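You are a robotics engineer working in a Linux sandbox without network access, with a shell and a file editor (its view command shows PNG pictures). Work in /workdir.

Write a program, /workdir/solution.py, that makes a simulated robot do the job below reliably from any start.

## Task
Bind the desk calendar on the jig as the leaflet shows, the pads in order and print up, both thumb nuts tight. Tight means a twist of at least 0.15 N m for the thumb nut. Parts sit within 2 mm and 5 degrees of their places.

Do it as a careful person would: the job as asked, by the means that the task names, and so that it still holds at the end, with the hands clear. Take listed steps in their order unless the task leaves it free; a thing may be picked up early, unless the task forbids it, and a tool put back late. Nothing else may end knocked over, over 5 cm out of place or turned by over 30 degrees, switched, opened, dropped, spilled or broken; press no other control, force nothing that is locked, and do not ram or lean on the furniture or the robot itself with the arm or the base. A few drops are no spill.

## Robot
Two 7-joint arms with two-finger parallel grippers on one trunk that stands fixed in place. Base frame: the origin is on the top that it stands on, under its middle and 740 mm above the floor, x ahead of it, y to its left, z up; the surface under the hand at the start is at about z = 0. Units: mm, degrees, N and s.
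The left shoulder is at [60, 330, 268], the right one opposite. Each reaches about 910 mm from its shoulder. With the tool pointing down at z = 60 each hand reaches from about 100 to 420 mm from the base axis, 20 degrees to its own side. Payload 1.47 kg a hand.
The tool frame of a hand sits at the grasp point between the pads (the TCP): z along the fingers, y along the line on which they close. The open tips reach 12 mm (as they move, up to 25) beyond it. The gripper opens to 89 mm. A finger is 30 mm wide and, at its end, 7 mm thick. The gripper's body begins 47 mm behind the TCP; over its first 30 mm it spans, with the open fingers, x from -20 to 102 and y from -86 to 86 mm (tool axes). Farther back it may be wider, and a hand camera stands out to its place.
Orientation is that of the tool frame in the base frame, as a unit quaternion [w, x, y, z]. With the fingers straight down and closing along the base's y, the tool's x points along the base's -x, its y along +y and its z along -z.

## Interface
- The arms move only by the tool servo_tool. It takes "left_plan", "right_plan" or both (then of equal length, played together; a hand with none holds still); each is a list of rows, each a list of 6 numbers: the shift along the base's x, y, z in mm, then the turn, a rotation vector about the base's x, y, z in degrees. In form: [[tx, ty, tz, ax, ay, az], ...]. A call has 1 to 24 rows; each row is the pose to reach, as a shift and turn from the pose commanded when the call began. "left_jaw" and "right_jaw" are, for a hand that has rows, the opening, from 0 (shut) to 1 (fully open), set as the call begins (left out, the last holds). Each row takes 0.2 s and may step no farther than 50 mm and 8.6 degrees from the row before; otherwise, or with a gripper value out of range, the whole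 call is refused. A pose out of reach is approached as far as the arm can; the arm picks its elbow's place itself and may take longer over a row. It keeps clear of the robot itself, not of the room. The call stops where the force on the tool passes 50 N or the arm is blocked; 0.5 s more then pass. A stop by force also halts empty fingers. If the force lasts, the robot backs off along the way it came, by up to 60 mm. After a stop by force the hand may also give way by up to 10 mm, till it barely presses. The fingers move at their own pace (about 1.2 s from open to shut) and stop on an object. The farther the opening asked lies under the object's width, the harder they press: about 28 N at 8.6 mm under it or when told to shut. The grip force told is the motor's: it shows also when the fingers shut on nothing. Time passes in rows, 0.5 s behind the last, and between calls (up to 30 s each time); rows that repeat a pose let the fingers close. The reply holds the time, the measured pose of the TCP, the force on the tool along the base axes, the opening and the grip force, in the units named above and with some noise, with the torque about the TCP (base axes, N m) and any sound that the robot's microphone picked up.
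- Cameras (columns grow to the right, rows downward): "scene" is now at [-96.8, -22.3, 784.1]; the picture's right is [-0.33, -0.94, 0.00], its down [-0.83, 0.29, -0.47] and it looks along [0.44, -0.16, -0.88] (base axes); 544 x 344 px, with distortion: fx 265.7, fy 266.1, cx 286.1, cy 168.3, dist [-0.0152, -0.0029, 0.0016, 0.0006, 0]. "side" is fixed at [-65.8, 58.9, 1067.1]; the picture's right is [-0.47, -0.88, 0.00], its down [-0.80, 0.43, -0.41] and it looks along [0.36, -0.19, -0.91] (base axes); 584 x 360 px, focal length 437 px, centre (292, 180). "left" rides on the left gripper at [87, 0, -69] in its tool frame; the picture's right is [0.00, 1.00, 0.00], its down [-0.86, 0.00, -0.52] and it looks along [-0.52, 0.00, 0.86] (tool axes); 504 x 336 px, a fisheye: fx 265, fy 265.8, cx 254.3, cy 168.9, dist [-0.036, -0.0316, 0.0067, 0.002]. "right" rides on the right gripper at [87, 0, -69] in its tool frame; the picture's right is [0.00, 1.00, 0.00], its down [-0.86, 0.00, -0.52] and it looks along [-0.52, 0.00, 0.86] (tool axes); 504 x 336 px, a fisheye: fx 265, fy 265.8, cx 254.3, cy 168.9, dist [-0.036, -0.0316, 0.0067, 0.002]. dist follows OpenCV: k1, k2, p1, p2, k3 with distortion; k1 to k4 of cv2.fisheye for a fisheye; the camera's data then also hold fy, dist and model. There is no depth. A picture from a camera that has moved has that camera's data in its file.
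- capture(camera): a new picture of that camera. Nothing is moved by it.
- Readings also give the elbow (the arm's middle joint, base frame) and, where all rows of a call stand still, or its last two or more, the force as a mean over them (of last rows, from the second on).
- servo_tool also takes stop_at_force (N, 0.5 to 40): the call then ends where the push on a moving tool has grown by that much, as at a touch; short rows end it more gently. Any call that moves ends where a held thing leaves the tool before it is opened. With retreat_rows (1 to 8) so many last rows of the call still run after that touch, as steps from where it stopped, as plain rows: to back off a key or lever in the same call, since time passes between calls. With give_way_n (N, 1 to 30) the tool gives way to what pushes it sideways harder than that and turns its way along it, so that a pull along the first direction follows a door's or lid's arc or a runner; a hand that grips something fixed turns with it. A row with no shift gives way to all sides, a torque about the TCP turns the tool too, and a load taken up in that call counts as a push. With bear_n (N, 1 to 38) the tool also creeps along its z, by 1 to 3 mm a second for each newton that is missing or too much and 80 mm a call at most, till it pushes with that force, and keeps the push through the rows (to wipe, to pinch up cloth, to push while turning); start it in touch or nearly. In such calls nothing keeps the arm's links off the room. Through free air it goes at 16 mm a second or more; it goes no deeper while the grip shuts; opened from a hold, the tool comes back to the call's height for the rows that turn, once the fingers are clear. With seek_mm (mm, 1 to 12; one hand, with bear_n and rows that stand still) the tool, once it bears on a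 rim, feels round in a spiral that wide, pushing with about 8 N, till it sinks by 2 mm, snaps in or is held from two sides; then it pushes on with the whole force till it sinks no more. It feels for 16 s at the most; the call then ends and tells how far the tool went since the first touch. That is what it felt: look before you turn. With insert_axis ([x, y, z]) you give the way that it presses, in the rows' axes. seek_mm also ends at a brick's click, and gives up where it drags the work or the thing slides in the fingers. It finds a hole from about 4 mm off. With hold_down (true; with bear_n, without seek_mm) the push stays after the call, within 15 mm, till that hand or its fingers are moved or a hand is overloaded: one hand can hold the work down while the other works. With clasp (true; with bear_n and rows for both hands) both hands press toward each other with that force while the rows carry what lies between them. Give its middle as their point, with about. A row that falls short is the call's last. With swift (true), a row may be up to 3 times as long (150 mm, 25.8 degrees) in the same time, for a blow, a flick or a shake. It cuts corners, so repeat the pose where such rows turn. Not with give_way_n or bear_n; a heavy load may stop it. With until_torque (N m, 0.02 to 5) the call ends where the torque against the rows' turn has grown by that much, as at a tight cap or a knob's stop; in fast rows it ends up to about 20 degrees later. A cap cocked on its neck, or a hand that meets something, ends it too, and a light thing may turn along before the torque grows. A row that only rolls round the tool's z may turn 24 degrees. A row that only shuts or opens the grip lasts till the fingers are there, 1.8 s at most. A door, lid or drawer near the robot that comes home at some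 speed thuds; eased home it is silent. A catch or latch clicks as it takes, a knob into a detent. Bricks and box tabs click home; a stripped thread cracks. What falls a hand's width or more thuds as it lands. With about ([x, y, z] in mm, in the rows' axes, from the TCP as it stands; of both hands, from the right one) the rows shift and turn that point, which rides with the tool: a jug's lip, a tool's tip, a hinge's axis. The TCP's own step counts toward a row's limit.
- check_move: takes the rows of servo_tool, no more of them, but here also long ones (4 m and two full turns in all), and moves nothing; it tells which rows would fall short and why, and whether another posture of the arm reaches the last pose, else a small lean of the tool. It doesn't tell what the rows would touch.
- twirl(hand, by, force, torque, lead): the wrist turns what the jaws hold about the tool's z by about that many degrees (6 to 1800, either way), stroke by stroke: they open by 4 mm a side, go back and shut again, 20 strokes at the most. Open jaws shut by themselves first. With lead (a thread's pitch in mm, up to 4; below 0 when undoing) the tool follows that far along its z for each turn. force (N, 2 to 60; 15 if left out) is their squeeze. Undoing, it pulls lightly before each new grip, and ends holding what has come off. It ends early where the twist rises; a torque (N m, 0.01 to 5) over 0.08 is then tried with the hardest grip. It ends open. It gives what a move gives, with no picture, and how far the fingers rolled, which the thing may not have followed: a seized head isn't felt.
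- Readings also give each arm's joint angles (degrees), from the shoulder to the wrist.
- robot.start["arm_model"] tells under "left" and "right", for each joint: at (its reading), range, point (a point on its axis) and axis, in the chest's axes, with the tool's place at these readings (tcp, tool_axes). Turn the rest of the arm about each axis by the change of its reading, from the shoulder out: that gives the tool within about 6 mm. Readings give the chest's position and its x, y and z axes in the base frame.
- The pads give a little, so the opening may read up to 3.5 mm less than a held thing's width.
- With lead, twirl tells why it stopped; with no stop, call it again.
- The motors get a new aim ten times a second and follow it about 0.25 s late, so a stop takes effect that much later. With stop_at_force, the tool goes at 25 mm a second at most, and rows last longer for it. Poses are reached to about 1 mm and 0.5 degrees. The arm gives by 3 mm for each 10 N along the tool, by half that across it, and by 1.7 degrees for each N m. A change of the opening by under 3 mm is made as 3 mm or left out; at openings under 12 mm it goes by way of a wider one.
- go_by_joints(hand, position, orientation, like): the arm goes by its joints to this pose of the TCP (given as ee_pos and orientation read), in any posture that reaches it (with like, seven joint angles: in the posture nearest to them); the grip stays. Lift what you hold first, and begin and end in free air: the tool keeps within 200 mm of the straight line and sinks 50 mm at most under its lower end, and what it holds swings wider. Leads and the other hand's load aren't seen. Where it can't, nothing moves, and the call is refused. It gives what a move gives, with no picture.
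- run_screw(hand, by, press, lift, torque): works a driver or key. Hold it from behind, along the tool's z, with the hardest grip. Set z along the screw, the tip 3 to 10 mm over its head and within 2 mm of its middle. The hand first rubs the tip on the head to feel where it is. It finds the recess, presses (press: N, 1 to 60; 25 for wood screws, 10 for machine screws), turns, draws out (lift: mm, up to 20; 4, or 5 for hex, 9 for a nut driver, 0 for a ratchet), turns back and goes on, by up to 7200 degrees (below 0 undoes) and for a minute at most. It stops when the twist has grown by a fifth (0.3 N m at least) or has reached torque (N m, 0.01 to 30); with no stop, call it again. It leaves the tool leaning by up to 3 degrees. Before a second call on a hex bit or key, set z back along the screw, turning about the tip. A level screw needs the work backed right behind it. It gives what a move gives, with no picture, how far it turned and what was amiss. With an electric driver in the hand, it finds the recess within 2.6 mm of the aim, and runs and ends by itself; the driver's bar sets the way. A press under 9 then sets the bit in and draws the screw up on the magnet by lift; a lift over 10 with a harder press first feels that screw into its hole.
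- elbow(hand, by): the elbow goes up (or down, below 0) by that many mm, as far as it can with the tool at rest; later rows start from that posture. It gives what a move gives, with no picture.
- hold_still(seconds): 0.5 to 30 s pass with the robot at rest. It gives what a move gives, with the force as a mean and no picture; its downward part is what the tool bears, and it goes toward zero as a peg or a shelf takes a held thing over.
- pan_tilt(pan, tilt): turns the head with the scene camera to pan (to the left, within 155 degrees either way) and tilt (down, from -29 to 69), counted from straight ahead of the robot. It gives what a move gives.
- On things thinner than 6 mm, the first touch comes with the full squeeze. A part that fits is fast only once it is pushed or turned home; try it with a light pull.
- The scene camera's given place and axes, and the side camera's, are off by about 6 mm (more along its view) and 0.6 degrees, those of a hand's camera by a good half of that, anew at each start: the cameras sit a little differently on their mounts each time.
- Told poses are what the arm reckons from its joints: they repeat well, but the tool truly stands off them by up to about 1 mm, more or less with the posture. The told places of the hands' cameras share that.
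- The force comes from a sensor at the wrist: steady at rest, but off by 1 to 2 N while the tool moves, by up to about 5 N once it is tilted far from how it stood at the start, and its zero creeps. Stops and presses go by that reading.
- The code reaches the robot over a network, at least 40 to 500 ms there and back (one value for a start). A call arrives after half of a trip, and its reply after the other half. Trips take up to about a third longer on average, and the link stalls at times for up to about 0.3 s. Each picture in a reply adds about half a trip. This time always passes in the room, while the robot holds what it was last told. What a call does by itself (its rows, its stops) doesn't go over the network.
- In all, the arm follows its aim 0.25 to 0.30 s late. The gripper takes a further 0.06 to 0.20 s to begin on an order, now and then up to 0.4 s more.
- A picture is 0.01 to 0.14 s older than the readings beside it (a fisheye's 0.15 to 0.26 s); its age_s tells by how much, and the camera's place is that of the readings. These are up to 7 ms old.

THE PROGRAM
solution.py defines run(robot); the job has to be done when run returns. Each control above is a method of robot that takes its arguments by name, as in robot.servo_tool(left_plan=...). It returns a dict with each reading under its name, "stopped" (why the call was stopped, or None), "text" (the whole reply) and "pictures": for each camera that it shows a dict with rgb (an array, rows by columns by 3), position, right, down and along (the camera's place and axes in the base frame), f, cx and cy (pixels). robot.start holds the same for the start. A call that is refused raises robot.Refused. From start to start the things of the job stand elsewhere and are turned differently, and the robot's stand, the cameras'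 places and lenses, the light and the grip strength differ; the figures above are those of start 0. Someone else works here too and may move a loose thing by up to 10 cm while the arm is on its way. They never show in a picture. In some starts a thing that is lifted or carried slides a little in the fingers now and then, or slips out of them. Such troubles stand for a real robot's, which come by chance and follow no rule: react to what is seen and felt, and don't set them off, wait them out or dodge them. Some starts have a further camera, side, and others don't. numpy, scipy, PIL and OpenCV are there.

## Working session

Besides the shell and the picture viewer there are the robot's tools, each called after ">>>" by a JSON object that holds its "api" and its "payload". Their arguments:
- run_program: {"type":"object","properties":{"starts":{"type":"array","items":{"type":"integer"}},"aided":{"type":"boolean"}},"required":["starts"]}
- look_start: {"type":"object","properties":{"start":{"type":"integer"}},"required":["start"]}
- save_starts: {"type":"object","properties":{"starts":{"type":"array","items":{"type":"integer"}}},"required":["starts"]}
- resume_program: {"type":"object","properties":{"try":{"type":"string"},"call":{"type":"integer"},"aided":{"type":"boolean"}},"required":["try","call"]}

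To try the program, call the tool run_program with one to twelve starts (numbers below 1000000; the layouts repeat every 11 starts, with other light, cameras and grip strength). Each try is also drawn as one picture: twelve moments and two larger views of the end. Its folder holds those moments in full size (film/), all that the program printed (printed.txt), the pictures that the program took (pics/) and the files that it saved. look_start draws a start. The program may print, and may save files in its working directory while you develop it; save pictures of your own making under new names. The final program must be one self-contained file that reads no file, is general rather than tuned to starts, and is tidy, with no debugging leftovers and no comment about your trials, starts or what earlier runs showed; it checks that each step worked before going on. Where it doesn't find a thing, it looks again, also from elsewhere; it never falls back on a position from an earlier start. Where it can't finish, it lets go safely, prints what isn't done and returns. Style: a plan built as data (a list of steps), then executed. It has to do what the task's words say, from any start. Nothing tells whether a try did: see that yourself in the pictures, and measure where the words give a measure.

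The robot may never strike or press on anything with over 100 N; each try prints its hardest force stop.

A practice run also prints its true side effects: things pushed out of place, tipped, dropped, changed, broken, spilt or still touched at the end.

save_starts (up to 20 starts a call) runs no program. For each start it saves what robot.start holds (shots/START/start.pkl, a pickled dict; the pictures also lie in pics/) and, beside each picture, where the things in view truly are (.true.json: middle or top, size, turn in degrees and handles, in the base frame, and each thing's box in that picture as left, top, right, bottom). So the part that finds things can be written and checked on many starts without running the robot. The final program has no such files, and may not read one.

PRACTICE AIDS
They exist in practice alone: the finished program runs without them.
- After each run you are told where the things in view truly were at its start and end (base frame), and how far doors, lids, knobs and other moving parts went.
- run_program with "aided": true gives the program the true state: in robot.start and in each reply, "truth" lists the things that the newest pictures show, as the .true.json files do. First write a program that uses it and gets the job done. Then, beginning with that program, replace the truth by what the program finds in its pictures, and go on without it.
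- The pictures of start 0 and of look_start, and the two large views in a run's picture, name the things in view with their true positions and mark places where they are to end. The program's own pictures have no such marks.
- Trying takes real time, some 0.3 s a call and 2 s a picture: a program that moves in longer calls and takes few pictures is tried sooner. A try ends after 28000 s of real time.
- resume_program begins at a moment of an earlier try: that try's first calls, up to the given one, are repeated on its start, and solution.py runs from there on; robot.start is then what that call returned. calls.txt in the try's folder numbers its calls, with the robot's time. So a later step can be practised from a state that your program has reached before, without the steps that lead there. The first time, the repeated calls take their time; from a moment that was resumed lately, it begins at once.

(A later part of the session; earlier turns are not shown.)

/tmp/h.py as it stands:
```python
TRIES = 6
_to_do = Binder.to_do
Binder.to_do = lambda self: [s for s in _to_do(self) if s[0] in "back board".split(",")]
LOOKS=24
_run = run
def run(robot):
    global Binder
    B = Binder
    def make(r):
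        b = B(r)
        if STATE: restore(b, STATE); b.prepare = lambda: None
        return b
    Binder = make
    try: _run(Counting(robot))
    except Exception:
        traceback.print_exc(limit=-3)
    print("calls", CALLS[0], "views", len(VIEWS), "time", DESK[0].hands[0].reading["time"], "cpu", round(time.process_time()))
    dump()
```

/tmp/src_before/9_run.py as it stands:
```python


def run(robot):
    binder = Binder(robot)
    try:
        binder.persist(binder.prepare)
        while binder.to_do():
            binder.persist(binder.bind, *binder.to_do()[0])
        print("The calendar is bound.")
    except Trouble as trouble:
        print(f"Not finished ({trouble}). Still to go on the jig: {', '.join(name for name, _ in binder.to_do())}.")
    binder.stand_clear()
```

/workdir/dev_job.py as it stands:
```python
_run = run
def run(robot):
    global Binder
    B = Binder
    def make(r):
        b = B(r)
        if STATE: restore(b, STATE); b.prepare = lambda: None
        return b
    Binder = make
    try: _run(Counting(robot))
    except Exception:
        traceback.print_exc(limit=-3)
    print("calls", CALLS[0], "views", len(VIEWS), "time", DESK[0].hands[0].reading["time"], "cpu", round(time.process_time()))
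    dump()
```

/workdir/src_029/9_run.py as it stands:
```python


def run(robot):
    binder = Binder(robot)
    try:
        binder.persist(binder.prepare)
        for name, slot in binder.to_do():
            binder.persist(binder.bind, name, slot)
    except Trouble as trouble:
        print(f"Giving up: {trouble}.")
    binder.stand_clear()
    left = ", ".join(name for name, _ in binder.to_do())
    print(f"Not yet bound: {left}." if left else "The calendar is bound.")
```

```bash
cd /workdir; cat src/7b_look.py
```

```text
# ---------------------------------------------------------------- looking round

class Lookout:
    """Finds the jig and the parts, and keeps the desk's record of them."""

    def __init__(self, desk):
        self.desk = desk
        self.leads = []     # where parts were last known to be
        self.doubts = []    # where brass was seen that could not be made out
        self.visited = []   # the places looked at in this search
        self.viewpoints = []

    def view_of(self, picture, mount=(0.0,) * 6):
        balls = [hand.arm.balls(hand.posture, hand.opening) for hand in self.desk.hands]
        centres = np.vstack([MAST_BALLS[:, :3]] + [centres[0] for centres, _ in balls])
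        radii = np.concatenate([MAST_BALLS[:, 3]] + [radii for _, radii in balls])
        return View(picture, (centres, radii), self.desk.leaflet, mount)

    def look(self, hand):
        return self.view_of(hand.photograph(), hand.mount)

    def overviews(self):
        """Pictures of the whole desk: those of the start, then new ones with the head turned."""
        robot = self.desk.robot
        yield from (robot.start["pictures"][name] for name in ("scene", "side") if name in robot.start["pictures"])
        for pan, tilt in ((-15, 58), (10, 62), (-35, 55), (0, 48)):
            robot.pan_tilt(pan=pan, tilt=tilt)
            yield robot.capture(camera="scene")["pictures"]["scene"]

    def find_jig(self):
        desk = self.desk
        for picture in self.overviews():
            view = self.view_of(picture)
            seen = find_flat(view, "jig", 0, (300, 0, 450), 4.0)
            leaflet = None if seen is None else find_leaflet(view, seen.pose)
            if leaflet is not None:
                desk.jig, desk.leaflet = on_desk(seen.pose), leaflet
                return
        raise Trouble("the jig and its leaflet were not found")

    def calibrate(self, hand):
        """Looks at the jig from four sides and two heights, and so learns how the camera sits."""
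        desk, sightings = self.desk, []
        desk.make_room(hand)
        x, y = desk.jig[:2, 3]
        bearing = np.degrees(np.arctan2(y - hand.arm.shoulder[1], x - hand.arm.shoulder[0]))
        stops = []
        for roll in (50, 135, 225, 310):
            low = level(x, y, 85, bearing + roll) @ DOWN
            ways = [desk.reach(hand, [low @ shift(0, aside, -110), low], FULL_OPENING, desk.low_boxes(), beat=0.3)
                    for aside in (70, -70)]
            posture = max(ways, key=lambda way: way[0])[1]
            stops += [] if posture is None else [(posture, low)]
        for posture, low in sorted(stops, key=lambda stop: stop[0][6], reverse=bool(hand.posture[6] > 0)):
            desk.travel(hand, posture)
            views = [self.look(hand)]
            hand.move(low)
            for view in views + [self.look(hand)]:
                seen = find_flat(view, "jig", 0, (x, y, 45))
                sightings += [] if seen is None else [(view, seen.pose)]
        if len(sightings) < 4:
            raise Trouble(f"the {hand.side} camera does not show the jig")
        hand.mount, hand.jig = calibration(sightings)
        if np.abs(hand.mount[3:]).max() > 3:
            raise Trouble(f"the views of the jig by the {hand.side} camera make no sense")
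        desk.leaflet = shift(*(hand.jig - desk.jig)[:3, 3]) @ desk.leaflet
        desk.jig = hand.jig
        for view, _ in sightings:
            view.camera = view.told @ small_motion(hand.mount)
        return [view for view, _ in sightings]

    def look_at(self, place, closer=False):
        """A view of this place by the nearest free hand that gets there, if it can from a new
        viewpoint; or None."""
        desk = self.desk
        stands = ((140, 0), (140, 70), (190, 100)) if closer else ((220, 0), (170, 60))
        for hand in sorted(desk.hands, key=lambda hand: (hand.part is not None, apart(hand.pose, shift(*place)))):
            idle, options = desk.parks(desk.other(hand))[0], []
            for yaw, (height, back) in itertools.product(range(0, 360, 45), stands):
                pose = level(*place[:2], height + place[2], yaw) @ shift(-back) @ DOWN
                ease, posture = desk.reach(hand, [pose], FULL_OPENING, desk.low_boxes(), idle, 0.4)
                if posture is not None:
                    stale = sum(np.exp(-(np.linalg.norm(carry(pose, CAMERA_IN_TOOL) - eye) / 100) ** 2)
                                for eye in self.viewpoints)
                    options.append((ease - back / 400 - np.abs(posture - hand.posture).max() / 1000 - stale, posture))
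            for _, posture in sorted(options, key=lambda option: -option[0])[:2]:
                try:
                    desk.make_room(hand, idle)
                    desk.travel(hand, posture)
                except Trouble:
                    continue
                if hand.part is None and hand.opening < 70:
                    hand.jaws(FULL_OPENING)
                self.viewpoints.append(carry(hand.pose, CAMERA_IN_TOOL))
                return self.look(hand)
        return None

    def screened(self, view, names):
        """The view, with all as screens that may hide loose brass or the sheets with these names."""
        desk = self.desk
        parts = [part for part in desk.parts if part.step or part.name in SHEETS and part.name not in names]
        screens = [*desk.fixtures(), *(screen for part in parts for screen in part.boxes())]
        return without(view, desk.bound_brass(), screens)

    def sight(self, view, names):
        """Sightings of loose brass, and of the sheets with these names."""
        desk, view = self.desk, self.screened(view, names)
        sightings, doubts = find_brass(view, desk.lifted.intersection(desk.missing()))
        self.doubts += [place for place in doubts if self.on_top(place)]
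        for name in names:
            if name in SHEETS and (view.likeness(name) * view.free > 0.5).sum() > 500:
                known = [part.pose[:3, 3] for part in desk.loose(name)]
                region = (*known[0][:2], 130) if known else (*view.on_level([view.centre - (0, 40)], 0)[0, :2], 280)
                heights = [known[0][2] if known else 0 if name == "header bar" else 10]
                heights += [desk.stack(), POST_TOP] if self.lost_at_jig() else []
                tries = (find_flat(view, name, z, region, 3.0, name in desk.lifted) for z in heights)
                sightings.append(next(filter(None, tries), None))
        return [seen for seen in sightings if seen and self.on_top(seen.pose[:3, 3])]

    def note(self, view, names):
        """Records what the view shows of brass and of the parts with these names, and returns those parts."""
        desk, noted, sightings = self.desk, [], self.sight(view, names)
        for seen in sightings:
            kin = [part for part in desk.loose(seen.name)
                   if all(other is seen or apart(other.pose, part.pose) > 12 for other in sightings)]
            part = min(kin, key=lambda part: apart(part.pose, seen.pose), default=None)
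            if seen.name in desk.missing() and (part is None or apart(part.pose, seen.pose) > 12):
                part = Part(seen.name, seen.pose, seen.grain)
                desk.parts.append(part)
            if part is not None:
                if seen.grain < part.grain + 0.1 or apart(part.pose, seen.pose) > 12:
                    part.update(seen)
                if part.name in SHEETS.keys() - desk.lifted and abs(part.pose[2, 3] - RAIL_HEIGHT) < 6:
                    desk.racks[part.name] = rack_boxes(part.pose)
                if part.name in PRINTED & desk.lifted and blank(view, seen) is not None:
                    part.print_down = blank(view, seen)
                noted.append(part)
        return noted

    def on_top(self, place):
        """Whether this point lies over the desk, and not behind the leaflet."""
        x, y, _ = carry(inverse(self.desk.jig), place)
        behind, aside, _ = carry(inverse(self.desk.leaflet), place)
        return (place[0] > DESK_BEGINS and x < 400 and -500 < y < 640
                and (behind < 15 or abs(aside) > LEAFLET_WIDTH / 2))

    def lost_at_jig(self):
        return any(apart(shift(*lead), self.desk.jig) < 130 for lead in self.leads)

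    def open_doubts(self, things=(), margin=0.0):
        """The doubts that may stand for missing brass, and lie farther than margin from these boxes."""
        brass = [part.pose for part in self.desk.parts if part.name in BRASS]
        return [place for place in self.doubts if set(self.desk.missing()) & set(BRASS)
                and all(apart(shift(*place), pose) > 15 for pose in brass)
                and (not things or gap_to_boxes(place[None, None], 0, things) > margin)]

    def hints(self):
        """The places that call for a look, the likeliest first, each with how often it has had one."""
        plain = self.open_doubts([sheet for part in self.desk.loose(*SHEETS) for sheet in part.boxes()], 30)
        rest = self.open_doubts() if self.leads or len(self.visited) > 14 else []
        for places, most in ((self.leads, 1), (plain, 1), (self.leads, 3), (rest, 2)):
            for place in places:
                visits = sum(np.hypot(*(place - spot)[:2]) < 45 for spot in self.visited)
                if visits < most:
                    yield place, visits

    def suspect(self):
        """The place near a lead where brass has been seen time and again without being made out, or None."""
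        desk = self.desk
        things = [*itertools.chain(*desk.racks.values(), *(part.boxes() for part in desk.loose(*SHEETS)))]
        doubts = [place for place in self.open_doubts(things, 12)
                  if any(np.hypot(*(place - lead)[:2]) < 150 for lead in self.leads)]
        cluster = max(([other for other in doubts if np.linalg.norm(other - place) < 15] for place in doubts),
                      key=len, default=[])
        return np.median(cluster, axis=0) if len(cluster) > 2 else None

    def start_afresh(self):
        self.doubts, self.visited, self.viewpoints = [], [], []

    def search(self, views):
        """Looks over the desk till all parts are on record: where there are hints first, then
        wherever most is still unseen. Before each look, it yields how many it has had."""
        desk = self.desk
        cells = [(x, y, 0.0) for x in range(110, 700, 50) for y in range(-650, 500, 50)]
        cells = np.array([cell for cell in cells if self.on_top(cell)])
        closeness = np.exp(-(np.linalg.norm(cells[:, None] - cells, axis=2) / 120) ** 2)
        origin, spread = (self.leads[0], 150) if self.leads else (desk.jig[:3, 3], 300)
        worth = np.exp(-np.linalg.norm(cells - origin, axis=1) / spread)
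        for looks in range(LOOKS):
            for view in views:
                self.note(view, desk.missing())
                worth *= [0.15 if view.grain(cell) < 1.3 and view.shows(ring(30, 0, *cell[:2])).mean() > 0.9 else 1
                          for cell in cells]
            if not desk.missing():
                self.leads = []
                self.start_afresh()
                return
            yield looks
            spot, visits = next(self.hints(), (cells[(closeness @ worth * worth ** 0.3).argmax()], 0))
            self.visited.append(spot)
            worth *= 1 - 0.8 * np.exp(-(np.linalg.norm((cells - spot)[:, :2], axis=1) / 80) ** 2)
            view = self.look_at(spot * (1, 1, 0), closer=visits > 0)
            views = [] if view is None else [view]
        raise Defeat("not found: " + ", ".join(desk.missing()))

    def locate(self, hand, part, leeway):
        """Looks at a loose part from close by; it has to be within leeway of where it was. Where it
        is hidden from the camera, the record stands."""
        before, view = part.pose, self.look(hand)
        part.grain = np.inf
        if toppled(part) or part not in self.note(view, [part.name]):
            view = self.screened(view, [part.name])
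            seen = fit(view, part.name, part.pose, resting_freedom(part.name, part.pose), 4.0)
            if seen.shown < 0.4:
                return
            holes_in_sight = part.name in SHEETS and facing(view, seen.pose) > 0.4
            if seen.support < 0.6 or holes_in_sight and seen.openings < 0.5:
                self.lose(part)
                raise Trouble(f"the {part.name} is no longer where it was")
            part.update(seen)
        if np.abs(difference(before, part.pose)).max() > leeway:
            raise Trouble(f"the {part.name} does not lie as it was last seen")

    def lose(self, part):
        self.desk.parts = [other for other in self.desk.parts if other is not part]
        self.leads.insert(0, part.pose[:3, 3] * (1, 1, 0))

    def check_posts(self, views):
        """Sees that the posts still stand in their pockets, as long as no sheet holds them there."""
        desk = self.desk
        sheets = [screen for part in desk.loose(*SHEETS) for screen in part.boxes()]
        posts = [part for part in desk.parts if part.step and desk.stack() == JIG_SIZE[2]]
        fallen = [post for post in posts
                  if any(lacks_brass(without(view, [], sheets), post.name, post.pose) for view in views)]
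        for post in fallen:
            self.lose(post)
        if fallen:
            raise Trouble("a post has been knocked out of its pocket")

    def inspect(self, hand):
        """Sees how the held part sits between the fingers."""
        name, view = hand.part.name, self.look(hand)
        freedom = np.array(HELD_FREEDOM[name if name in BRASS else "sheet"])
        for wide in (1, 3):
            seen = fit(view, name, hand.pose @ inverse(hand.grip), wide * freedom, 4.0 * wide)
            hand.sure = seen.support > (0.6 if wide == 1 else 0.75)
            if hand.sure:
                hand.grip = inverse(seen.pose) @ hand.pose
                return

    def in_seat(self, view, name, seat):
        """Whether the view shows this part at this pose. What is under a sheet has the same outline,
        so the posts have to stand out of the sheet, and its colour has to reach into all corners."""
        seen = fit(view, name, seat, (2, 2, 2, 2, 2, 2), 3.0)
        if seen.support < 0.65 or seen.shown < 0.3 or np.any(np.abs(difference(seat, seen.pose)) > (4, 4, 3, 4, 4, 5)):
            return False
        if name in BRASS:
            return not lacks_brass(view, name, seen.pose)
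        if all(lacks_brass(view, *post, seat[2, 3] + SHEETS[name].size[2]) for post in self.desk.bound_brass()):
            return False
        under = ["jig", *(part.name for part in self.desk.parts if part.step and part.name in SHEETS)][-1]
        view = without(view, self.desk.bound_brass())
        corners = [coloured_as(view, seen, (name, under), x * np.array((0.55, 0.85)), y * np.array((0.6, 0.95)))
                   for x in (-1, 1) for y in (-1, 1)]
        return under not in corners and corners.count(name) >= 2


def on_desk(pose):
    return level(pose[0, 3], pose[1, 3], 0, yaw_of(pose))


def calibration(sightings):
    """The camera's mount and the jig's pose that agree best with these views of the jig."""
    views, poses = zip(*sightings)
    values = np.r_[np.zeros(6), poses[0][:2, 3], yaw_of(poses[0])]
    for reach in (2.0, 1.5):
        edges = [fit(view, "jig", pose, (3, 3, 3, 0.5, 0.5, 1), reach) for view, pose in zip(views, poses)]

        def misses(values):
            jig = level(*values[6:8], 0, values[8])
            offsets = [((view.project(carry(jig, seen.points), view.told @ small_motion(values[:6])) - seen.pixels)
                        * seen.outward).sum(axis=1) for view, seen in zip(views, edges)]
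            return np.concatenate([*offsets, values[:6] / (10, 10, 10, 1, 1, 1)])

        values = least_squares(misses, least_squares(misses, values).x, loss="cauchy", f_scale=0.5).x
        jig = level(*values[6:8], 0, values[8])
        poses = [view.camera @ inverse(view.told @ small_motion(values[:6])) @ jig for view in views]
    if np.median(np.abs(misses(values))) > 1.5:
        raise Trouble("the views of the jig do not agree")
    return values[:6], jig
```

```bash
cd /workdir; cat src/8_job.py src/9_run.py
```

```text
# ---------------------------------------------------------------- the job

class Binder:
    """Carries out the steps of the plan."""

    def __init__(self, robot):
        self.desk = Desk(robot)
        self.eyes = Lookout(self.desk)
        self.mishaps = []   # hands, each with a tool pose at which it failed to take a part

    def to_do(self):
        """The steps of the plan whose part is not in its place yet."""
        done = [part.step for part in self.desk.parts]
        return [step for step in PLAN if step not in done]

    def persist(self, action):
        """Tries an action till it has worked."""
        for attempt in range(TRIES):
            try:
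                if attempt:
                    self.recover()
                return action()
            except Trouble as trouble:
                print(f"Setback: {trouble}.")
        raise Defeat(f"a step failed {TRIES} times")

    def recover(self):
        """Raises the hands after a trouble; what they still hold stays in them."""
        for hand in self.desk.hands:
            if hand.slipped:
                part, hand.part = hand.part, None
                part.pose = hand.pose @ inverse(hand.grip)
                self.eyes.lose(part)
            if hand.pose[2, 3] < TRAVEL_HEIGHT - 20:
                hand.slide(above(hand.pose), 9.0)

    def prepare(self):
        if self.desk.jig is None:
            self.eyes.find_jig()
        self.find_parts([view for hand in self.desk.hands if hand.jig is None for view in self.eyes.calibrate(hand)])

    def find_parts(self, views=()):
        """Searches till all parts are on record, and rummages now and then if that takes long."""
        for looks in self.eyes.search(views):
            if looks in RUMMAGE_AFTER:
                self.rummage()

    def rummage(self):
        """Nudges what may be a fallen part that cannot be made out as it lies."""
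        fallen, place = self.desk.lifted.intersection(self.desk.missing()), self.eyes.suspect()
        if fallen & SHEETS.keys() and self.eyes.lost_at_jig():
            for side, y in itertools.product((-1, 1), (0, -80, 80)):
                self.sweep(side, y)
            self.eyes.start_afresh()
        elif fallen & BRASS.keys() and place is not None:
            self.drag(Part("thumb nut", shift(*place - (0, 0, NUT_HEIGHT / 2))))
            self.eyes.start_afresh()

    def sweep(self, side, y):
        """Passes shut fingers over one edge of the jig, down its side and away from it. That lays
        flat a sheet which stands against the jig."""
        desk, top = self.desk, self.desk.stack() + 4
        beside = 48 * side - 4
        path = [shift(x, 0, z - top) for x, z in ((0, top), (beside, top), (beside, 19), (beside + 60 * side, 19))]
        strokes = [(0.0, [desk.jig @ step @ poking(level(0, y, top, yaw)) for step in path]) for yaw in (0, 180)]
        choice = choose_stroke(desk, desk.jig, strokes, desk.low_boxes())
        if choice is not None:
            hand = self.go_to(choice)
            hand.jaws(0.0)
            for step, downward in zip(path, (True, False, True, False)):
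                if hand.slide(hand.jig @ step @ choice.grip, 5.0, stop_at_force=4.0):
                    if downward:
                        hand.draw(side * DRAG * hand.jig[:3, 0])
                    break
            hand.rise(TRAVEL_HEIGHT, 12.0)

    def advance(self):
        """Carries out the first step of the plan that is still open."""
        name, slot = self.to_do()[0]
        desk, seats = self.desk, seats_of(name, slot, self.desk.stack())
        if desk.missing() and self.eyes.lost_at_jig() and self.review(name, seats[0]):
            if name == "thumb nut":
                self.finish(*self.return_to(seats), name)
        else:
            hand, seat = self.deliver(name, seats)
            {"binding post": self.set_post, "thumb nut": self.start_nut}.get(name, self.thread)(hand, seat)
            self.eyes.lose(self.let_go(hand, seat))
            self.finish(hand, seat, name)
        desk.parts.append(Part(name, desk.jig @ seats[0], step=(name, slot)))

    def finish(self, hand, seat, name):
        """Tightens the part if it is a nut, draws the hand back and sees that the part is in its seat."""
        if name == "thumb nut":
            self.tighten(hand, seat)
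        hand.move(shift(z=45) @ hand.pose, 9.0)
        view = self.eyes.look(hand)
        if not self.eyes.in_seat(view, name, hand.jig @ seat):
            raise Trouble(f"the {name} is not seen in its place")
        self.eyes.check_posts([view])

    def review(self, name, seat):
        """Looks at the jig after a part was lost there, and tells whether the part of this name is in
        its seat after all, or for a nut, on its post."""
        desk, eyes = self.desk, self.eyes
        views = list(filter(None, (eyes.look_at(desk.jig[:3, 3], closer) for closer in (False, True))))
        places = [shift(z=z) @ desk.jig @ seat for z in ((0, 5) if name == "thumb nut" else (0,))]
        if name in BRASS:
            places = [place for place in places if not any(lacks_brass(view, name, place) for view in views)]
        seated = name in desk.missing() and any(eyes.in_seat(view, name, place) for view in views for place in places)
        if not seated:
            self.find_parts(views)
        eyes.check_posts(views)
        return seated

    def return_to(self, seats):
        """Brings an open hand to over a nut that is on its post, and returns that hand and the seat."""
        desk = self.desk
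        nut, grip = Part("thumb nut", desk.jig @ seats[0]), grip_at("thumb nut", 0, 3.5, 0, 0)
        choice = choose(desk, nut, seats, [(0.0, turn(z=yaw) @ grip) for yaw in range(0, 360, 30)], [])
        if choice is None:
            raise Trouble("no hand can get at the nut")
        _, choice.posture, seat = best_seat(desk, choice.hand, nut, grip, seats, choice.idle)
        return self.go_to(choice), seat

    def deliver(self, name, seats):
        """Brings a part of this name to above a seat, and returns the hand and that seat. A part
        that cannot go on as it is held, or was only in the way, is set down."""
        for _ in range(7):
            hand = next((hand for hand in self.desk.hands if hand.part), None) or self.fetch(name, seats)
            seat = self.bring(hand, seats) if hand.part.name == name and serves(hand) else None
            if seat is not None:
                return hand, seat
            self.set_aside(hand)
        raise Trouble(f"no grip on the {name} serves")

    def fetch(self, name, seats):
        """Picks up what is in the way at the jig, or else the nearest part of this name, and returns
        the hand that holds it. Where it lies awkwardly, any grip will do that gets it to a better
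        place, or it is dragged out first."""
        desk = self.desk
        for _ in range(4):
            self.find_parts()
            nearest = sorted(desk.loose(name), key=lambda part: (toppled(part), apart(part.pose, desk.jig @ seats[0])))
            for part in desk.in_the_way()[:1] or nearest:
                choice = choose(desk, part, seats, grips_of(part, True), self.mishaps) if part.name == name else None
                if choice is None or choice.merit < (0.5 if name == "thumb nut" else 0.0):
                    relay = choose(desk, part, spare_seats(desk, part), grips_of(part, False), self.mishaps)
                    choice = relay if relay and (choice is None or relay.merit > choice.merit + 0.1) else choice
                if choice is not None:
                    self.take(part, choice)
                    return choice.hand
            self.drag(part)
        raise Trouble(f"no hand can take the {part.name}")

    def drag(self, part):
        """Presses shut fingers on the part and draws it toward a freer place."""
        choice, way = choose_drag(self.desk, part, self.mishaps)
        if choice is not None:
            hand = self.approach(part, choice)
            hand.move(shift(z=25) @ part.pose @ choice.grip, 20.0, 0.0)
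            if hand.lower(40):
                hand.draw(way)
            hand.rise(TRAVEL_HEIGHT, 12.0)
        self.eyes.lose(part)

    def go_to(self, choice):
        """Takes the chosen hand to its posture, and returns it."""
        self.desk.make_room(choice.hand, choice.idle)
        self.desk.travel(choice.hand, choice.posture)
        return choice.hand

    def approach(self, part, choice):
        """Goes to above the part and, if it is on record, looks at it again. This way to it counts as
        a mishap till it has worked."""
        self.mishaps.append((choice.hand, part.pose @ choice.grip))
        hand = self.go_to(choice)
        if part in self.desk.parts:
            self.eyes.locate(hand, part, 20.0)
        return hand

    def take(self, part, choice):
        """Looks at the part twice on the way down to it, grips it and lifts it a little."""
        hand, name = self.approach(part, choice), part.name
        hand.move(shift(z=35) @ part.pose @ choice.grip, 20.0, clear_opening(name))
        self.eyes.locate(hand, part, 10.0)
        tool = part.pose @ choice.grip
        hand.settle(shift(z=25) @ tool)
        if hand.slide(tool, 4.0, stop_at_force=6.0) and hand.pose[2, 3] > tool[2, 3] + 2.5:
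            raise Trouble(f"the fingers met something on their way to the {name}")
        hand.jaws(max(0.0, width_in(name, choice.grip) - 9))
        if not width_in(name, choice.grip) - 4.5 < hand.opening < width_of(name) + 3:
            hand.jaws(clear_opening(name))
            raise Trouble(f"the fingers did not close on the {name}")
        self.mishaps.pop()
        self.desk.lifted.add(name)
        hand.part, hand.grip, hand.sure = part, inverse(part.pose) @ hand.pose, False
        hand.move(shift(z=25) @ hand.pose, 6.0)
        self.eyes.inspect(hand)

    def bring(self, hand, seats):
        """Carries the held part to above the seat that suits best, and returns that seat, or None
        if it can get to none."""
        _, posture, seat = best_seat(self.desk, hand, hand.part, hand.grip, seats)
        if posture is not None:
            self.desk.haul(hand, posture, poses_at(hand, hand.part.name, hand.grip, seat))
        return seat

    def hover(self, hand, pose):
        """Holds the part at this pose in the jig's frame, and sees that it still sits well in the fingers."""
        hand.move(hand.jig @ pose @ hand.grip, 20.0)
        self.eyes.inspect(hand)
        if not serves(hand):
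            raise Trouble(f"the {hand.part.name} has shifted in the fingers")

    def let_go(self, hand, seat):
        """Opens the fingers, and returns the part that they held."""
        part, hand.part = hand.part, None
        part.pose = hand.jig @ seat
        hand.jaws(clear_opening(part.name))
        return part

    def set_aside(self, hand):
        """Sets the held part down on a free place of the desk."""
        seat = self.bring(hand, spare_seats(self.desk, hand.part))
        if seat is None:
            raise Trouble(f"there is no place to set the {hand.part.name} down")
        for pose in poses_at(hand, hand.part.name, hand.grip, seat):
            hand.move(pose, 20.0)
        hand.lower(18)
        part = self.let_go(hand, seat)
        if tilt_of(seat) > SQUARE or overturning(part.name, hand.grip) or not hand.sure:
            self.eyes.lose(part)
        hand.move(shift(z=45) @ hand.pose, 9.0)

    def set_post(self, hand, seat):
        """Stands the post on the jig beside its pocket, to feel the top and to see both at one
        level, then lowers it into the pocket."""
        name = hand.part.name
        beside = shift(0, -20 * np.sign(seat[1, 3]), POCKET_DEPTH) @ seat
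        self.hover(hand, shift(z=10) @ beside)
        hand.move(hand.jig @ shift(z=6) @ beside @ hand.grip)
        if not hand.lower(14):
            raise Trouble("the post does not meet the jig")
        top, view = hand.pose[2, 3], self.eyes.look(hand)
        post = hand.pose @ inverse(hand.grip)
        jig = fit(without(view, [(name, post)]), "jig", hand.jig, (2, 2, 1, 0.3, 0.3, 0.5), 2.0).pose
        post[2, 3] = jig[2, 3] + JIG_SIZE[2]
        hand.grip = inverse(fit(view, name, post, (2, 2, 0, 1, 1, 5), 2.0).pose) @ hand.pose
        hand.move(shift(z=3) @ hand.pose)
        if not hand.ease_down(jig @ shift(z=-3) @ seat @ hand.grip, top - POCKET_DEPTH + 1.5, 3.0):
            raise Trouble("the post does not go into its pocket")

    def thread(self, hand, seat):
        """Lowers a sheet over both posts, till the fingertips are just above the stack."""
        over = at_height(seat, POST_TOP)
        self.hover(hand, shift(z=12) @ over)
        hand.move(hand.jig @ shift(z=5) @ over @ hand.grip)
        goal = hand.jig @ shift(z=3) @ seat @ hand.grip
        if not hand.ease_down(goal, goal[2, 3] + 2.5, 7.0):
            raise Trouble(f"the {hand.part.name} does not go down the posts")

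    def start_nut(self, hand, seat):
        """Sets the nut on its post and starts it on the thread under a light push."""
        over = at_height(seat, POST_TOP)
        self.hover(hand, shift(z=10) @ over)
        hand.settle(hand.jig @ shift(z=4) @ over @ hand.grip)
        if not hand.lower(14, 1.0, 4.0):
            raise Trouble("the nut does not meet its post")
        for _ in range(3):
            hand.play([(0, 0, 0, 0, 0, -8 * row) for row in range(1, 9)], bear_n=5)

    def tighten(self, hand, seat):
        """Spins the nut down till its twist is felt. The tool wanders as it rolls, so it is set
        back on the post's axis, with the fingertips clear of the bar, before every two turns."""
        name = "thumb nut"
        x, y, z = (hand.jig @ seat)[:3, 3]
        for _ in range(10):
            hand.jaws(clear_opening(name))
            hand.settle(level(x, y, z + 5.5 + tip_depth(width_of(name)), yaw_of(hand.pose)) @ DOWN)
            if hand.twirl() > 1.2 * TIGHT:
                return
        raise Trouble("the nut does not get tight")

    def stand_clear(self):
        """Sets down what is still held, and parks the arms."""
        self.recover()
        for hand in self.desk.hands:
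            if hand.part:
                self.set_aside(hand)
        for hand in self.desk.hands if self.desk.jig is not None else ():
            self.desk.park(hand)


def run(robot):
    binder = Binder(robot)
    try:
        binder.persist(binder.prepare)
        for _ in range(2 * len(PLAN)):
            if binder.to_do():
                binder.persist(binder.advance)
    except Defeat as defeat:
        print(f"Giving up: {defeat}.")
    try:
        binder.persist(binder.stand_clear)
    except Defeat as defeat:
        print(f"The arms are not parked: {defeat}.")
    left = ", ".join(name for name, _ in binder.to_do())
    print(f"Not yet bound: {left}." if left else "The calendar is bound.")
```

```bash
cd /workdir; cat src/7a_grips.py
```

```text
# ---------------------------------------------------------------- how to take a part

@dataclass
class Choice:
    """One way to take a part to a seat."""
    merit: float
    hand: Hand
    grip: np.ndarray        # the tool's pose in the part's frame
    idle: np.ndarray        # the other arm's posture meanwhile
    posture: np.ndarray     # the arm's posture above the part


def width_of(name):
    return {"binding post": 2 * POST_RADIUS, "thumb nut": 2 * NUT_RADIUS}.get(name) or SHEETS[name].size[0]


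def slant_of(name, grip):
    """How far a sheet is turned about its length from lying square between the fingers."""
    across, along = np.degrees(np.arctan2((grip[2, 1], grip[0, 2]), (grip[0, 1], -grip[2, 2])))
    return along + wrapped(across - along, 180) if name in SHEETS else 0.0


def width_in(name, grip):
    slant = np.radians(abs(slant_of(name, grip)))
    return width_of(name) * abs(np.cos(slant)) + (SHEETS[name].size[2] * np.sin(slant) if name in SHEETS else 0)


def clear_opening(name):
    return width_of(name) + 15


def grip_at(name, along, height, yaw, tilt):
    """The tool's pose with the middle of its fingertips so far along a line across the part, and
    their lowest corner at this height; a tilt raises the camera's side."""
    tips = shift(along, 0, height + FINGER_WIDTH / 2 * abs(np.sin(np.radians(tilt))))
    return turn(z=yaw) @ tips @ DOWN @ turn(y=tilt) @ shift(z=-tip_depth(width_of(name)))


def grips_of(part, to_bind):
    """The grips on a part as pairs of a strain and the tool's pose in the part's frame: those with
    which it can be bound, or those that only get it out of an awkward place or right it."""
    name, yaws = part.name, range(0, 360, 15)
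    if name in SHEETS:
        return grips_of_sheet(part, to_bind)
    if toppled(part):
        return [] if to_bind else grips_of_toppled(part)
    if name == "thumb nut":
        ways = [(0, 0)] if to_bind else [(-7, 0), (7, 0), (-5, 15), (6, 12), (-6, -12), (-7, 30), (7, -27)]
        return [(abs(tilt) / 100, grip_at(name, along, 3.5, yaw, tilt)) for along, tilt in ways for yaw in yaws]
    return [(abs(tilt) / 70, grip_at(name, 5, 30 - abs(tilt) / 8, yaw, tilt))
            for tilt in (0, 15, 30, -20) for yaw in yaws]


def grips_of_sheet(part, to_bind):
    """Grips across a sheet, with the fingers closing level; they reach under it where there is room.
    A sheet that lies print down is taken near one end, with the tool leaning far, to be turned over."""
    name, grips = part.name, []
    slant = np.degrees(np.arctan2(-part.pose[2, 0], part.pose[2, 2]))
    square = inverse(resting(name, slant))
    places = (0, -12, 12, -23, 23) if to_bind else (0, -35, 35, -55, 55)
    for yaw, tilt, along in itertools.product((90, -90), (0, 10, 20, 30, 40, -10, -20), places):
        room = carry(part.pose @ square @ turn(z=yaw), (along, 0, 0))[2]
        middle = along + FINGER_WIDTH / 2 * np.sign(tilt) * (1 - np.cos(np.radians(tilt)))
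        for strain, height in ((0.0, -2.5 - 0.05 * abs(tilt)), (0.3, SHEETS[name].size[2] / 2 - 2)):
            if strain or room > 6:
                grip = square @ grip_at(name, middle, height, yaw, tilt)
                grips.append((strain + abs(tilt) / 80 + abs(along) / 200, grip))
    if part.print_down and abs(slant) <= SQUARE:
        grips += [(-1.0, grip_at(name, 32, SHEETS[name].size[2] / 2 - 2, yaw, tilt))
                  for yaw in (90, -90) for tilt in (50, 58)]
    return [] if to_bind and (part.print_down or abs(slant) > SQUARE) else grips


def grips_of_toppled(part):
    """Grips with which toppled brass can be turned toward upright, and some that only move it."""
    name = part.name
    tilt = next((tilt for tilt in BRASS[name] if abs(tilt - tilt_of(part.pose)) <= 4), tilt_of(part.pose))
    rest = resting(name, tilt)
    x, _, z = carry(rest, middle_of_brass(name))
    grips = [(0.0, grip_at(name, along, height, 180, lean)) for along, height, lean in RIGHTING.get(tilt, ())]
    grips += [(0.7, shift(x) @ grip_at(name, along, max(0.5, z - 13), yaw, lean))
              for along in (0, -9, 9) for yaw in (0, 180) for lean in (0, 15)]
    return [(strain, turn(z=spin) @ inverse(rest) @ grip)
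            for strain, grip in grips for spin in (range(0, 360, 30) if tilt == 180 else (0,))]


def rest_for(name, grip):
    """How a part that is held so is set down: a sheet that is held aslant so that it falls flat, and
    brass as nearly upright as the hand can lean over the desk."""
    if name in SHEETS:
        slant = slant_of(name, grip)
        return resting(name, np.clip(slant, -52, 52) if abs(slant) > SQUARE else 0)
    square = turn(z=-yaw_of(grip))
    ahead, _, up = (square @ grip)[:3, 2]
    lean = np.degrees(np.arctan2(-ahead, -up))
    return inverse(square) @ resting(name, -lean if lean < -40 else min(0, MOST_LEAN - lean)) @ square


def serves(hand):
    """Whether the held part can be bound with this grip: a sheet has to be held square and near its
    middle, a post from above and a nut on the tool's axis."""
    name = hand.part.name
    tips = carry(hand.grip, (0, 0, tip_depth(width_of(name))))
    if not hand.sure or hand.part.print_down:
        return False
    if name == "thumb nut":
        return np.hypot(*tips[:2]) < 3 and tilt_of(hand.grip) > 175
    if name == "binding post":
        return tilt_of(hand.grip) > 140 and tips[2] > 18
    return abs(tips[1]) < 32 and abs(slant_of(name, hand.grip)) <= SQUARE


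def seats_of(name, slot, stack):
    """The poses in the jig's frame in which this part may go on a stack so high."""
    if name == "binding post":
        return [level(POCKET_X, POCKET_YS[slot], JIG_SIZE[2] - POCKET_DEPTH, yaw) for yaw in range(0, 360, 90)]
    if name == "thumb nut":
        return [level(POCKET_X, POCKET_YS[slot], stack, yaw) for yaw in range(0, 360, 30)]
    hole_x = SHEETS[name].hole_x
    return [level(POCKET_X - hole_x, 0, stack, yaw) for yaw in ((0,) if hole_x else (0, 180))]


def spare_seats(desk, part):
    """Poses in the jig's frame at the roomiest place on the desk between the arms. As the part was
    of no use as it lay, its own place counts as taken, and a quarter turn from there comes first."""
    things = [*desk.low_boxes()[1:], leaflet_box(desk.leaflet @ shift(-30))]
    spots = [(x, y, 15.0) for x in range(230, 440, 20) for y in range(-220, 160, 20)]
    x, y, _ = max(spots, key=lambda spot: gap_to_boxes(np.array([[spot]]), 0, things))
    return [inverse(desk.jig) @ level(x, y, 0, yaw_of(part.pose) + yaw) for yaw in range(90, 450, 30)]


def overturning(name, grip):
    """Whether a sheet is held so as to be turned over."""
    return name in SHEETS and abs(grip[1, 2]) > 0.71


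def poses_at(hand, name, grip, seat):
    """The tool's poses just over a seat, with the turns that start a nut on its post or that swing
    a sheet over its far end like a page."""
    over = hand.jig @ shift(z=10) @ seat
    if overturning(name, grip):
        way = -np.sign(grip[1, 2])
        half = way * SHEETS[name].size[1] / 2
        return [over @ shift(y=(2 * share - 1) * half) @ turn(x=way * OVERTURN * share) @ shift(y=half) @ grip
                for share in np.linspace(0, 1, 9)]
    screwed = name == "thumb nut" and seat[2, 3] > JIG_SIZE[2]
    return [over @ grip @ turn(z=roll) for roll in ((0, 65, 130, 195) if screwed else (0,))]


def best_seat(desk, hand, part, grip, seats, idle=None, beat=0.0):
    """The ease, the posture above it and the seat that suit this grip best."""
    best, low, rest = (beat, None, None), desk.low_boxes(part), rest_for(part.name, grip)
    for seat in seats:
        poses = poses_at(hand, part.name, grip, seat @ rest)
        ease, posture = desk.reach(hand, [above(poses[0]), *poses], clear_opening(part.name), low, idle, best[0])
        if posture is not None:
            best = (ease, posture, seat @ rest)
    return best


def hidden(part, tool, low):
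    """Whether something stands between the part and the camera as the hand comes down to it."""
    line = np.linspace(part.pose[:3, 3] + (0, 0, 8), carry(shift(z=35) @ tool, CAMERA_IN_TOOL), 12)
    return gap_to_boxes(line[None, 1:], 9, low) < 0


def shunned(hand, tool, mishaps):
    """The strain that is added for a tool pose near those at which this hand has failed."""
    return sum(0.4 * np.exp(-(np.linalg.norm(difference(failed, tool)) / 30) ** 2)
               for culprit, failed in mishaps if culprit is hand)


def choose(desk, part, seats, grips, mishaps):
    """The best way to take this part to one of the seats, or None."""
    options, low = [], desk.low_boxes(part)
    for hand, (strain, grip) in itertools.product(desk.hands, grips):
        strain += 0.3 * hidden(part, part.pose @ grip, low) + shunned(hand, part.pose @ grip, mishaps)
        for index, idle in enumerate(desk.parks(desk.other(hand))):
            bother = 0.05 * index + (0.05 + abs(idle[2]) / 1000) * (np.abs(desk.other(hand).posture - idle).max() > 15)
            options.append((strain + bother, hand, idle, grip))
    best, opening = None, clear_opening(part.name)
    for strain, hand, idle, grip in sorted(options, key=lambda option: option[0]):
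        beat = LEAST_EASE if best is None else best.merit + strain + 0.03
        if beat >= 1:
            break
        tool = part.pose @ grip
        ease, posture = desk.reach(hand, [above(tool), shift(z=3) @ tool], opening, low, idle, beat)
        if posture is not None:
            seat_ease, seat_posture, _ = best_seat(desk, hand, part, grip, seats, idle, beat)
            if seat_posture is not None:
                best = Choice(min(ease, seat_ease) - strain, hand, grip, idle, posture)
    return best


def choose_drag(desk, part, mishaps):
    """The best way to draw a part out of a tight place with shut fingers pressed on it, and the
    shift to draw it by; or None."""
    points, low = carry(part.pose, points_in(part.name, 15)), desk.low_boxes(part)
    points[:, 2] = np.maximum(points[:, 2], points[:, 2].min() + 3)
    middle = (points.min(axis=0) + points.max(axis=0)) / 2
    things = [leaflet_box(desk.leaflet), *(thing for thing in low if top_of(thing) > points[:, 2].min())]
    spare = (desk.jig @ spare_seats(desk, part)[0])[:3, 3]

    def promise(way):
        gaps = [min(30, gap_to_boxes((points + share * way)[None], 0, things)) for share in (0.2, 0.4, 0.6, 0.8, 1)]
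        return np.mean(gaps) + 2 * min(gaps) - np.linalg.norm((middle + way - spare)[:2]) / 10

    way = max((carry(turn(z=bearing), (DRAG, 0, 0)) for bearing in range(0, 360, 15)), key=promise)
    contacts = [middle + along * part.pose[:3, 1] for along in ((0, -35, 35) if part.name in SHEETS else (0,))]
    surface, strokes = carry(part.pose, points_in(part.name, 4)), []
    for contact, yaw, aside, lean in itertools.product(contacts, range(0, 360, 30), (0, -12, 12), (0, 25)):
        height = surface[np.hypot(*(surface - contact)[:, :2].T) < 10, 2].max()
        tool = poking(level(*contact[:2], height + 2 + lean / 4, yaw) @ shift(aside), lean)
        strain = (lean + abs(aside) + np.linalg.norm(contact - middle) / 2) / 100 + 0.3 * hidden(part, tool, low)
        strokes.append((strain, [tool, shift(*way) @ tool]))
    return choose_stroke(desk, part.pose, strokes, low, mishaps), way


def poking(place, lean=0.0):
    """The tool's pose with the tips of its shut fingers at this level pose."""
    return place @ DOWN @ turn(y=lean) @ shift(z=-tip_depth(0))


def choose_stroke(desk, frame, strokes, low, mishaps=()):
    """The best of these strokes with shut fingers, each a strain and the tool's poses, or None.
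    The choice's grip is the first pose in this frame."""
    best = None
    for hand, (strain, poses) in itertools.product(desk.hands, strokes):
        strain += shunned(hand, poses[0], mishaps)
        for idle in desk.parks(desk.other(hand)):
            beat = LEAST_EASE if best is None else best.merit + strain + 0.03
            ease, posture = desk.reach(hand, [above(poses[0]), *poses], 0.0, low, idle, beat)
            if posture is not None:
                best = Choice(ease - strain, hand, inverse(frame) @ poses[0], idle, posture)
    return best
```

```bash
cd /workdir; ls; cat lg.sh only.sh dev.sh build.sh; ls tries 2>/dev/null | tail -20
```

```text
build.sh
camlib.py
core.py
dev.sh
dev_drop.py
dev_job.py
dev_nut.py
dev_nut2.py
dev_probe.py
dev_steps.py
dev_stress.py
dev_survey.py
dev_thread.py
dev_topple.py
devcommon.py
devlib.py
emu.py
exp.py
fitdev.py
g1.py
g2.py
g3.py
kin.py
lg.sh
montage.py
off.py
only.sh
out.sh
pics
runs
shots
solution.py
src
src_018
src_029
start0
stress.sh
sub.py
t1.py
t10.py
t11.py
t12.py
t13.py
t14.py
t15.py
t16.py
t17.py
t18.py
t19.py
t2.py
t20.py
t21.py
t22.py
t23.py
t24.py
t25.py
t26.py
t27.py
t28.py
t29.py
t3.py
t30.py
t31.py
t32.py
t33.py
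t34.py
t35.py
t36.py
t37.py
t38.py
t39.py
t39b.py
t4.py
t40.py
t41.py
t42.py
t43.py
t44.py
t45.py
t46.py
t5.py
t6.py
t7.py
t8.py
t9.py
tile.py
vw.py
#!/bin/bash
# lg.sh RUN [grep pattern]
grep -v "^    text: .*\(force on the tool changed\)" runs/$1*/log.txt | sed "s/stop_at_force/sf/; s/servo //; s/stopped in row.*changed by.*/STOP/; s/np.float64//; s/0\.0, 0\.0, 0\.0\]/]/; s/\(_jaw': [0-9]\.[0-9][0-9]\)[0-9]*/\1/" | grep -E "${2:-.}" | cut -c1-${3:-170}
#!/bin/bash
# only.sh "names" RUN STATE [extra python]
cat > /tmp/h.py <<Q
TRIES = 6
_to_do = Binder.to_do
Binder.to_do = lambda self: [s for s in _to_do(self) if s[0] in "$1".split(",")]
$4
Q
cat dev_job.py >> /tmp/h.py; ./dev.sh /tmp/h.py $2 $3
#!/bin/bash
# dev.sh HOOK [RUN STATE]: builds solution.py with the hook, from a saved state if given
cd /workdir
cat devcommon.py > /tmp/hook.py
if [ -n "$2" ]; then python3 - "$2" "$3" >> /tmp/hook.py <<'P'
import pickle,sys,base64,glob
d=glob.glob('runs/'+sys.argv[1]+'*')[0]; label,S=pickle.load(open(d+'/states.pkl','rb'))[int(sys.argv[2])]
print('STATE = pickle.loads(base64.b64decode(%r))'%base64.b64encode(pickle.dumps(S))); print(d,label,'call',S['calls'],file=sys.stderr)
P
fi
cat $1 >> /tmp/hook.py; ./build.sh /tmp/hook.py
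#!/bin/bash
cd /workdir
cat src/[1-9]*.py > core.py
if [ "$1" = final ]; then cp core.py solution.py; else cat core.py ${1:-dev.py} > solution.py; fi
python3 -c "import ast;ast.parse(open('/workdir/solution.py').read())"
```

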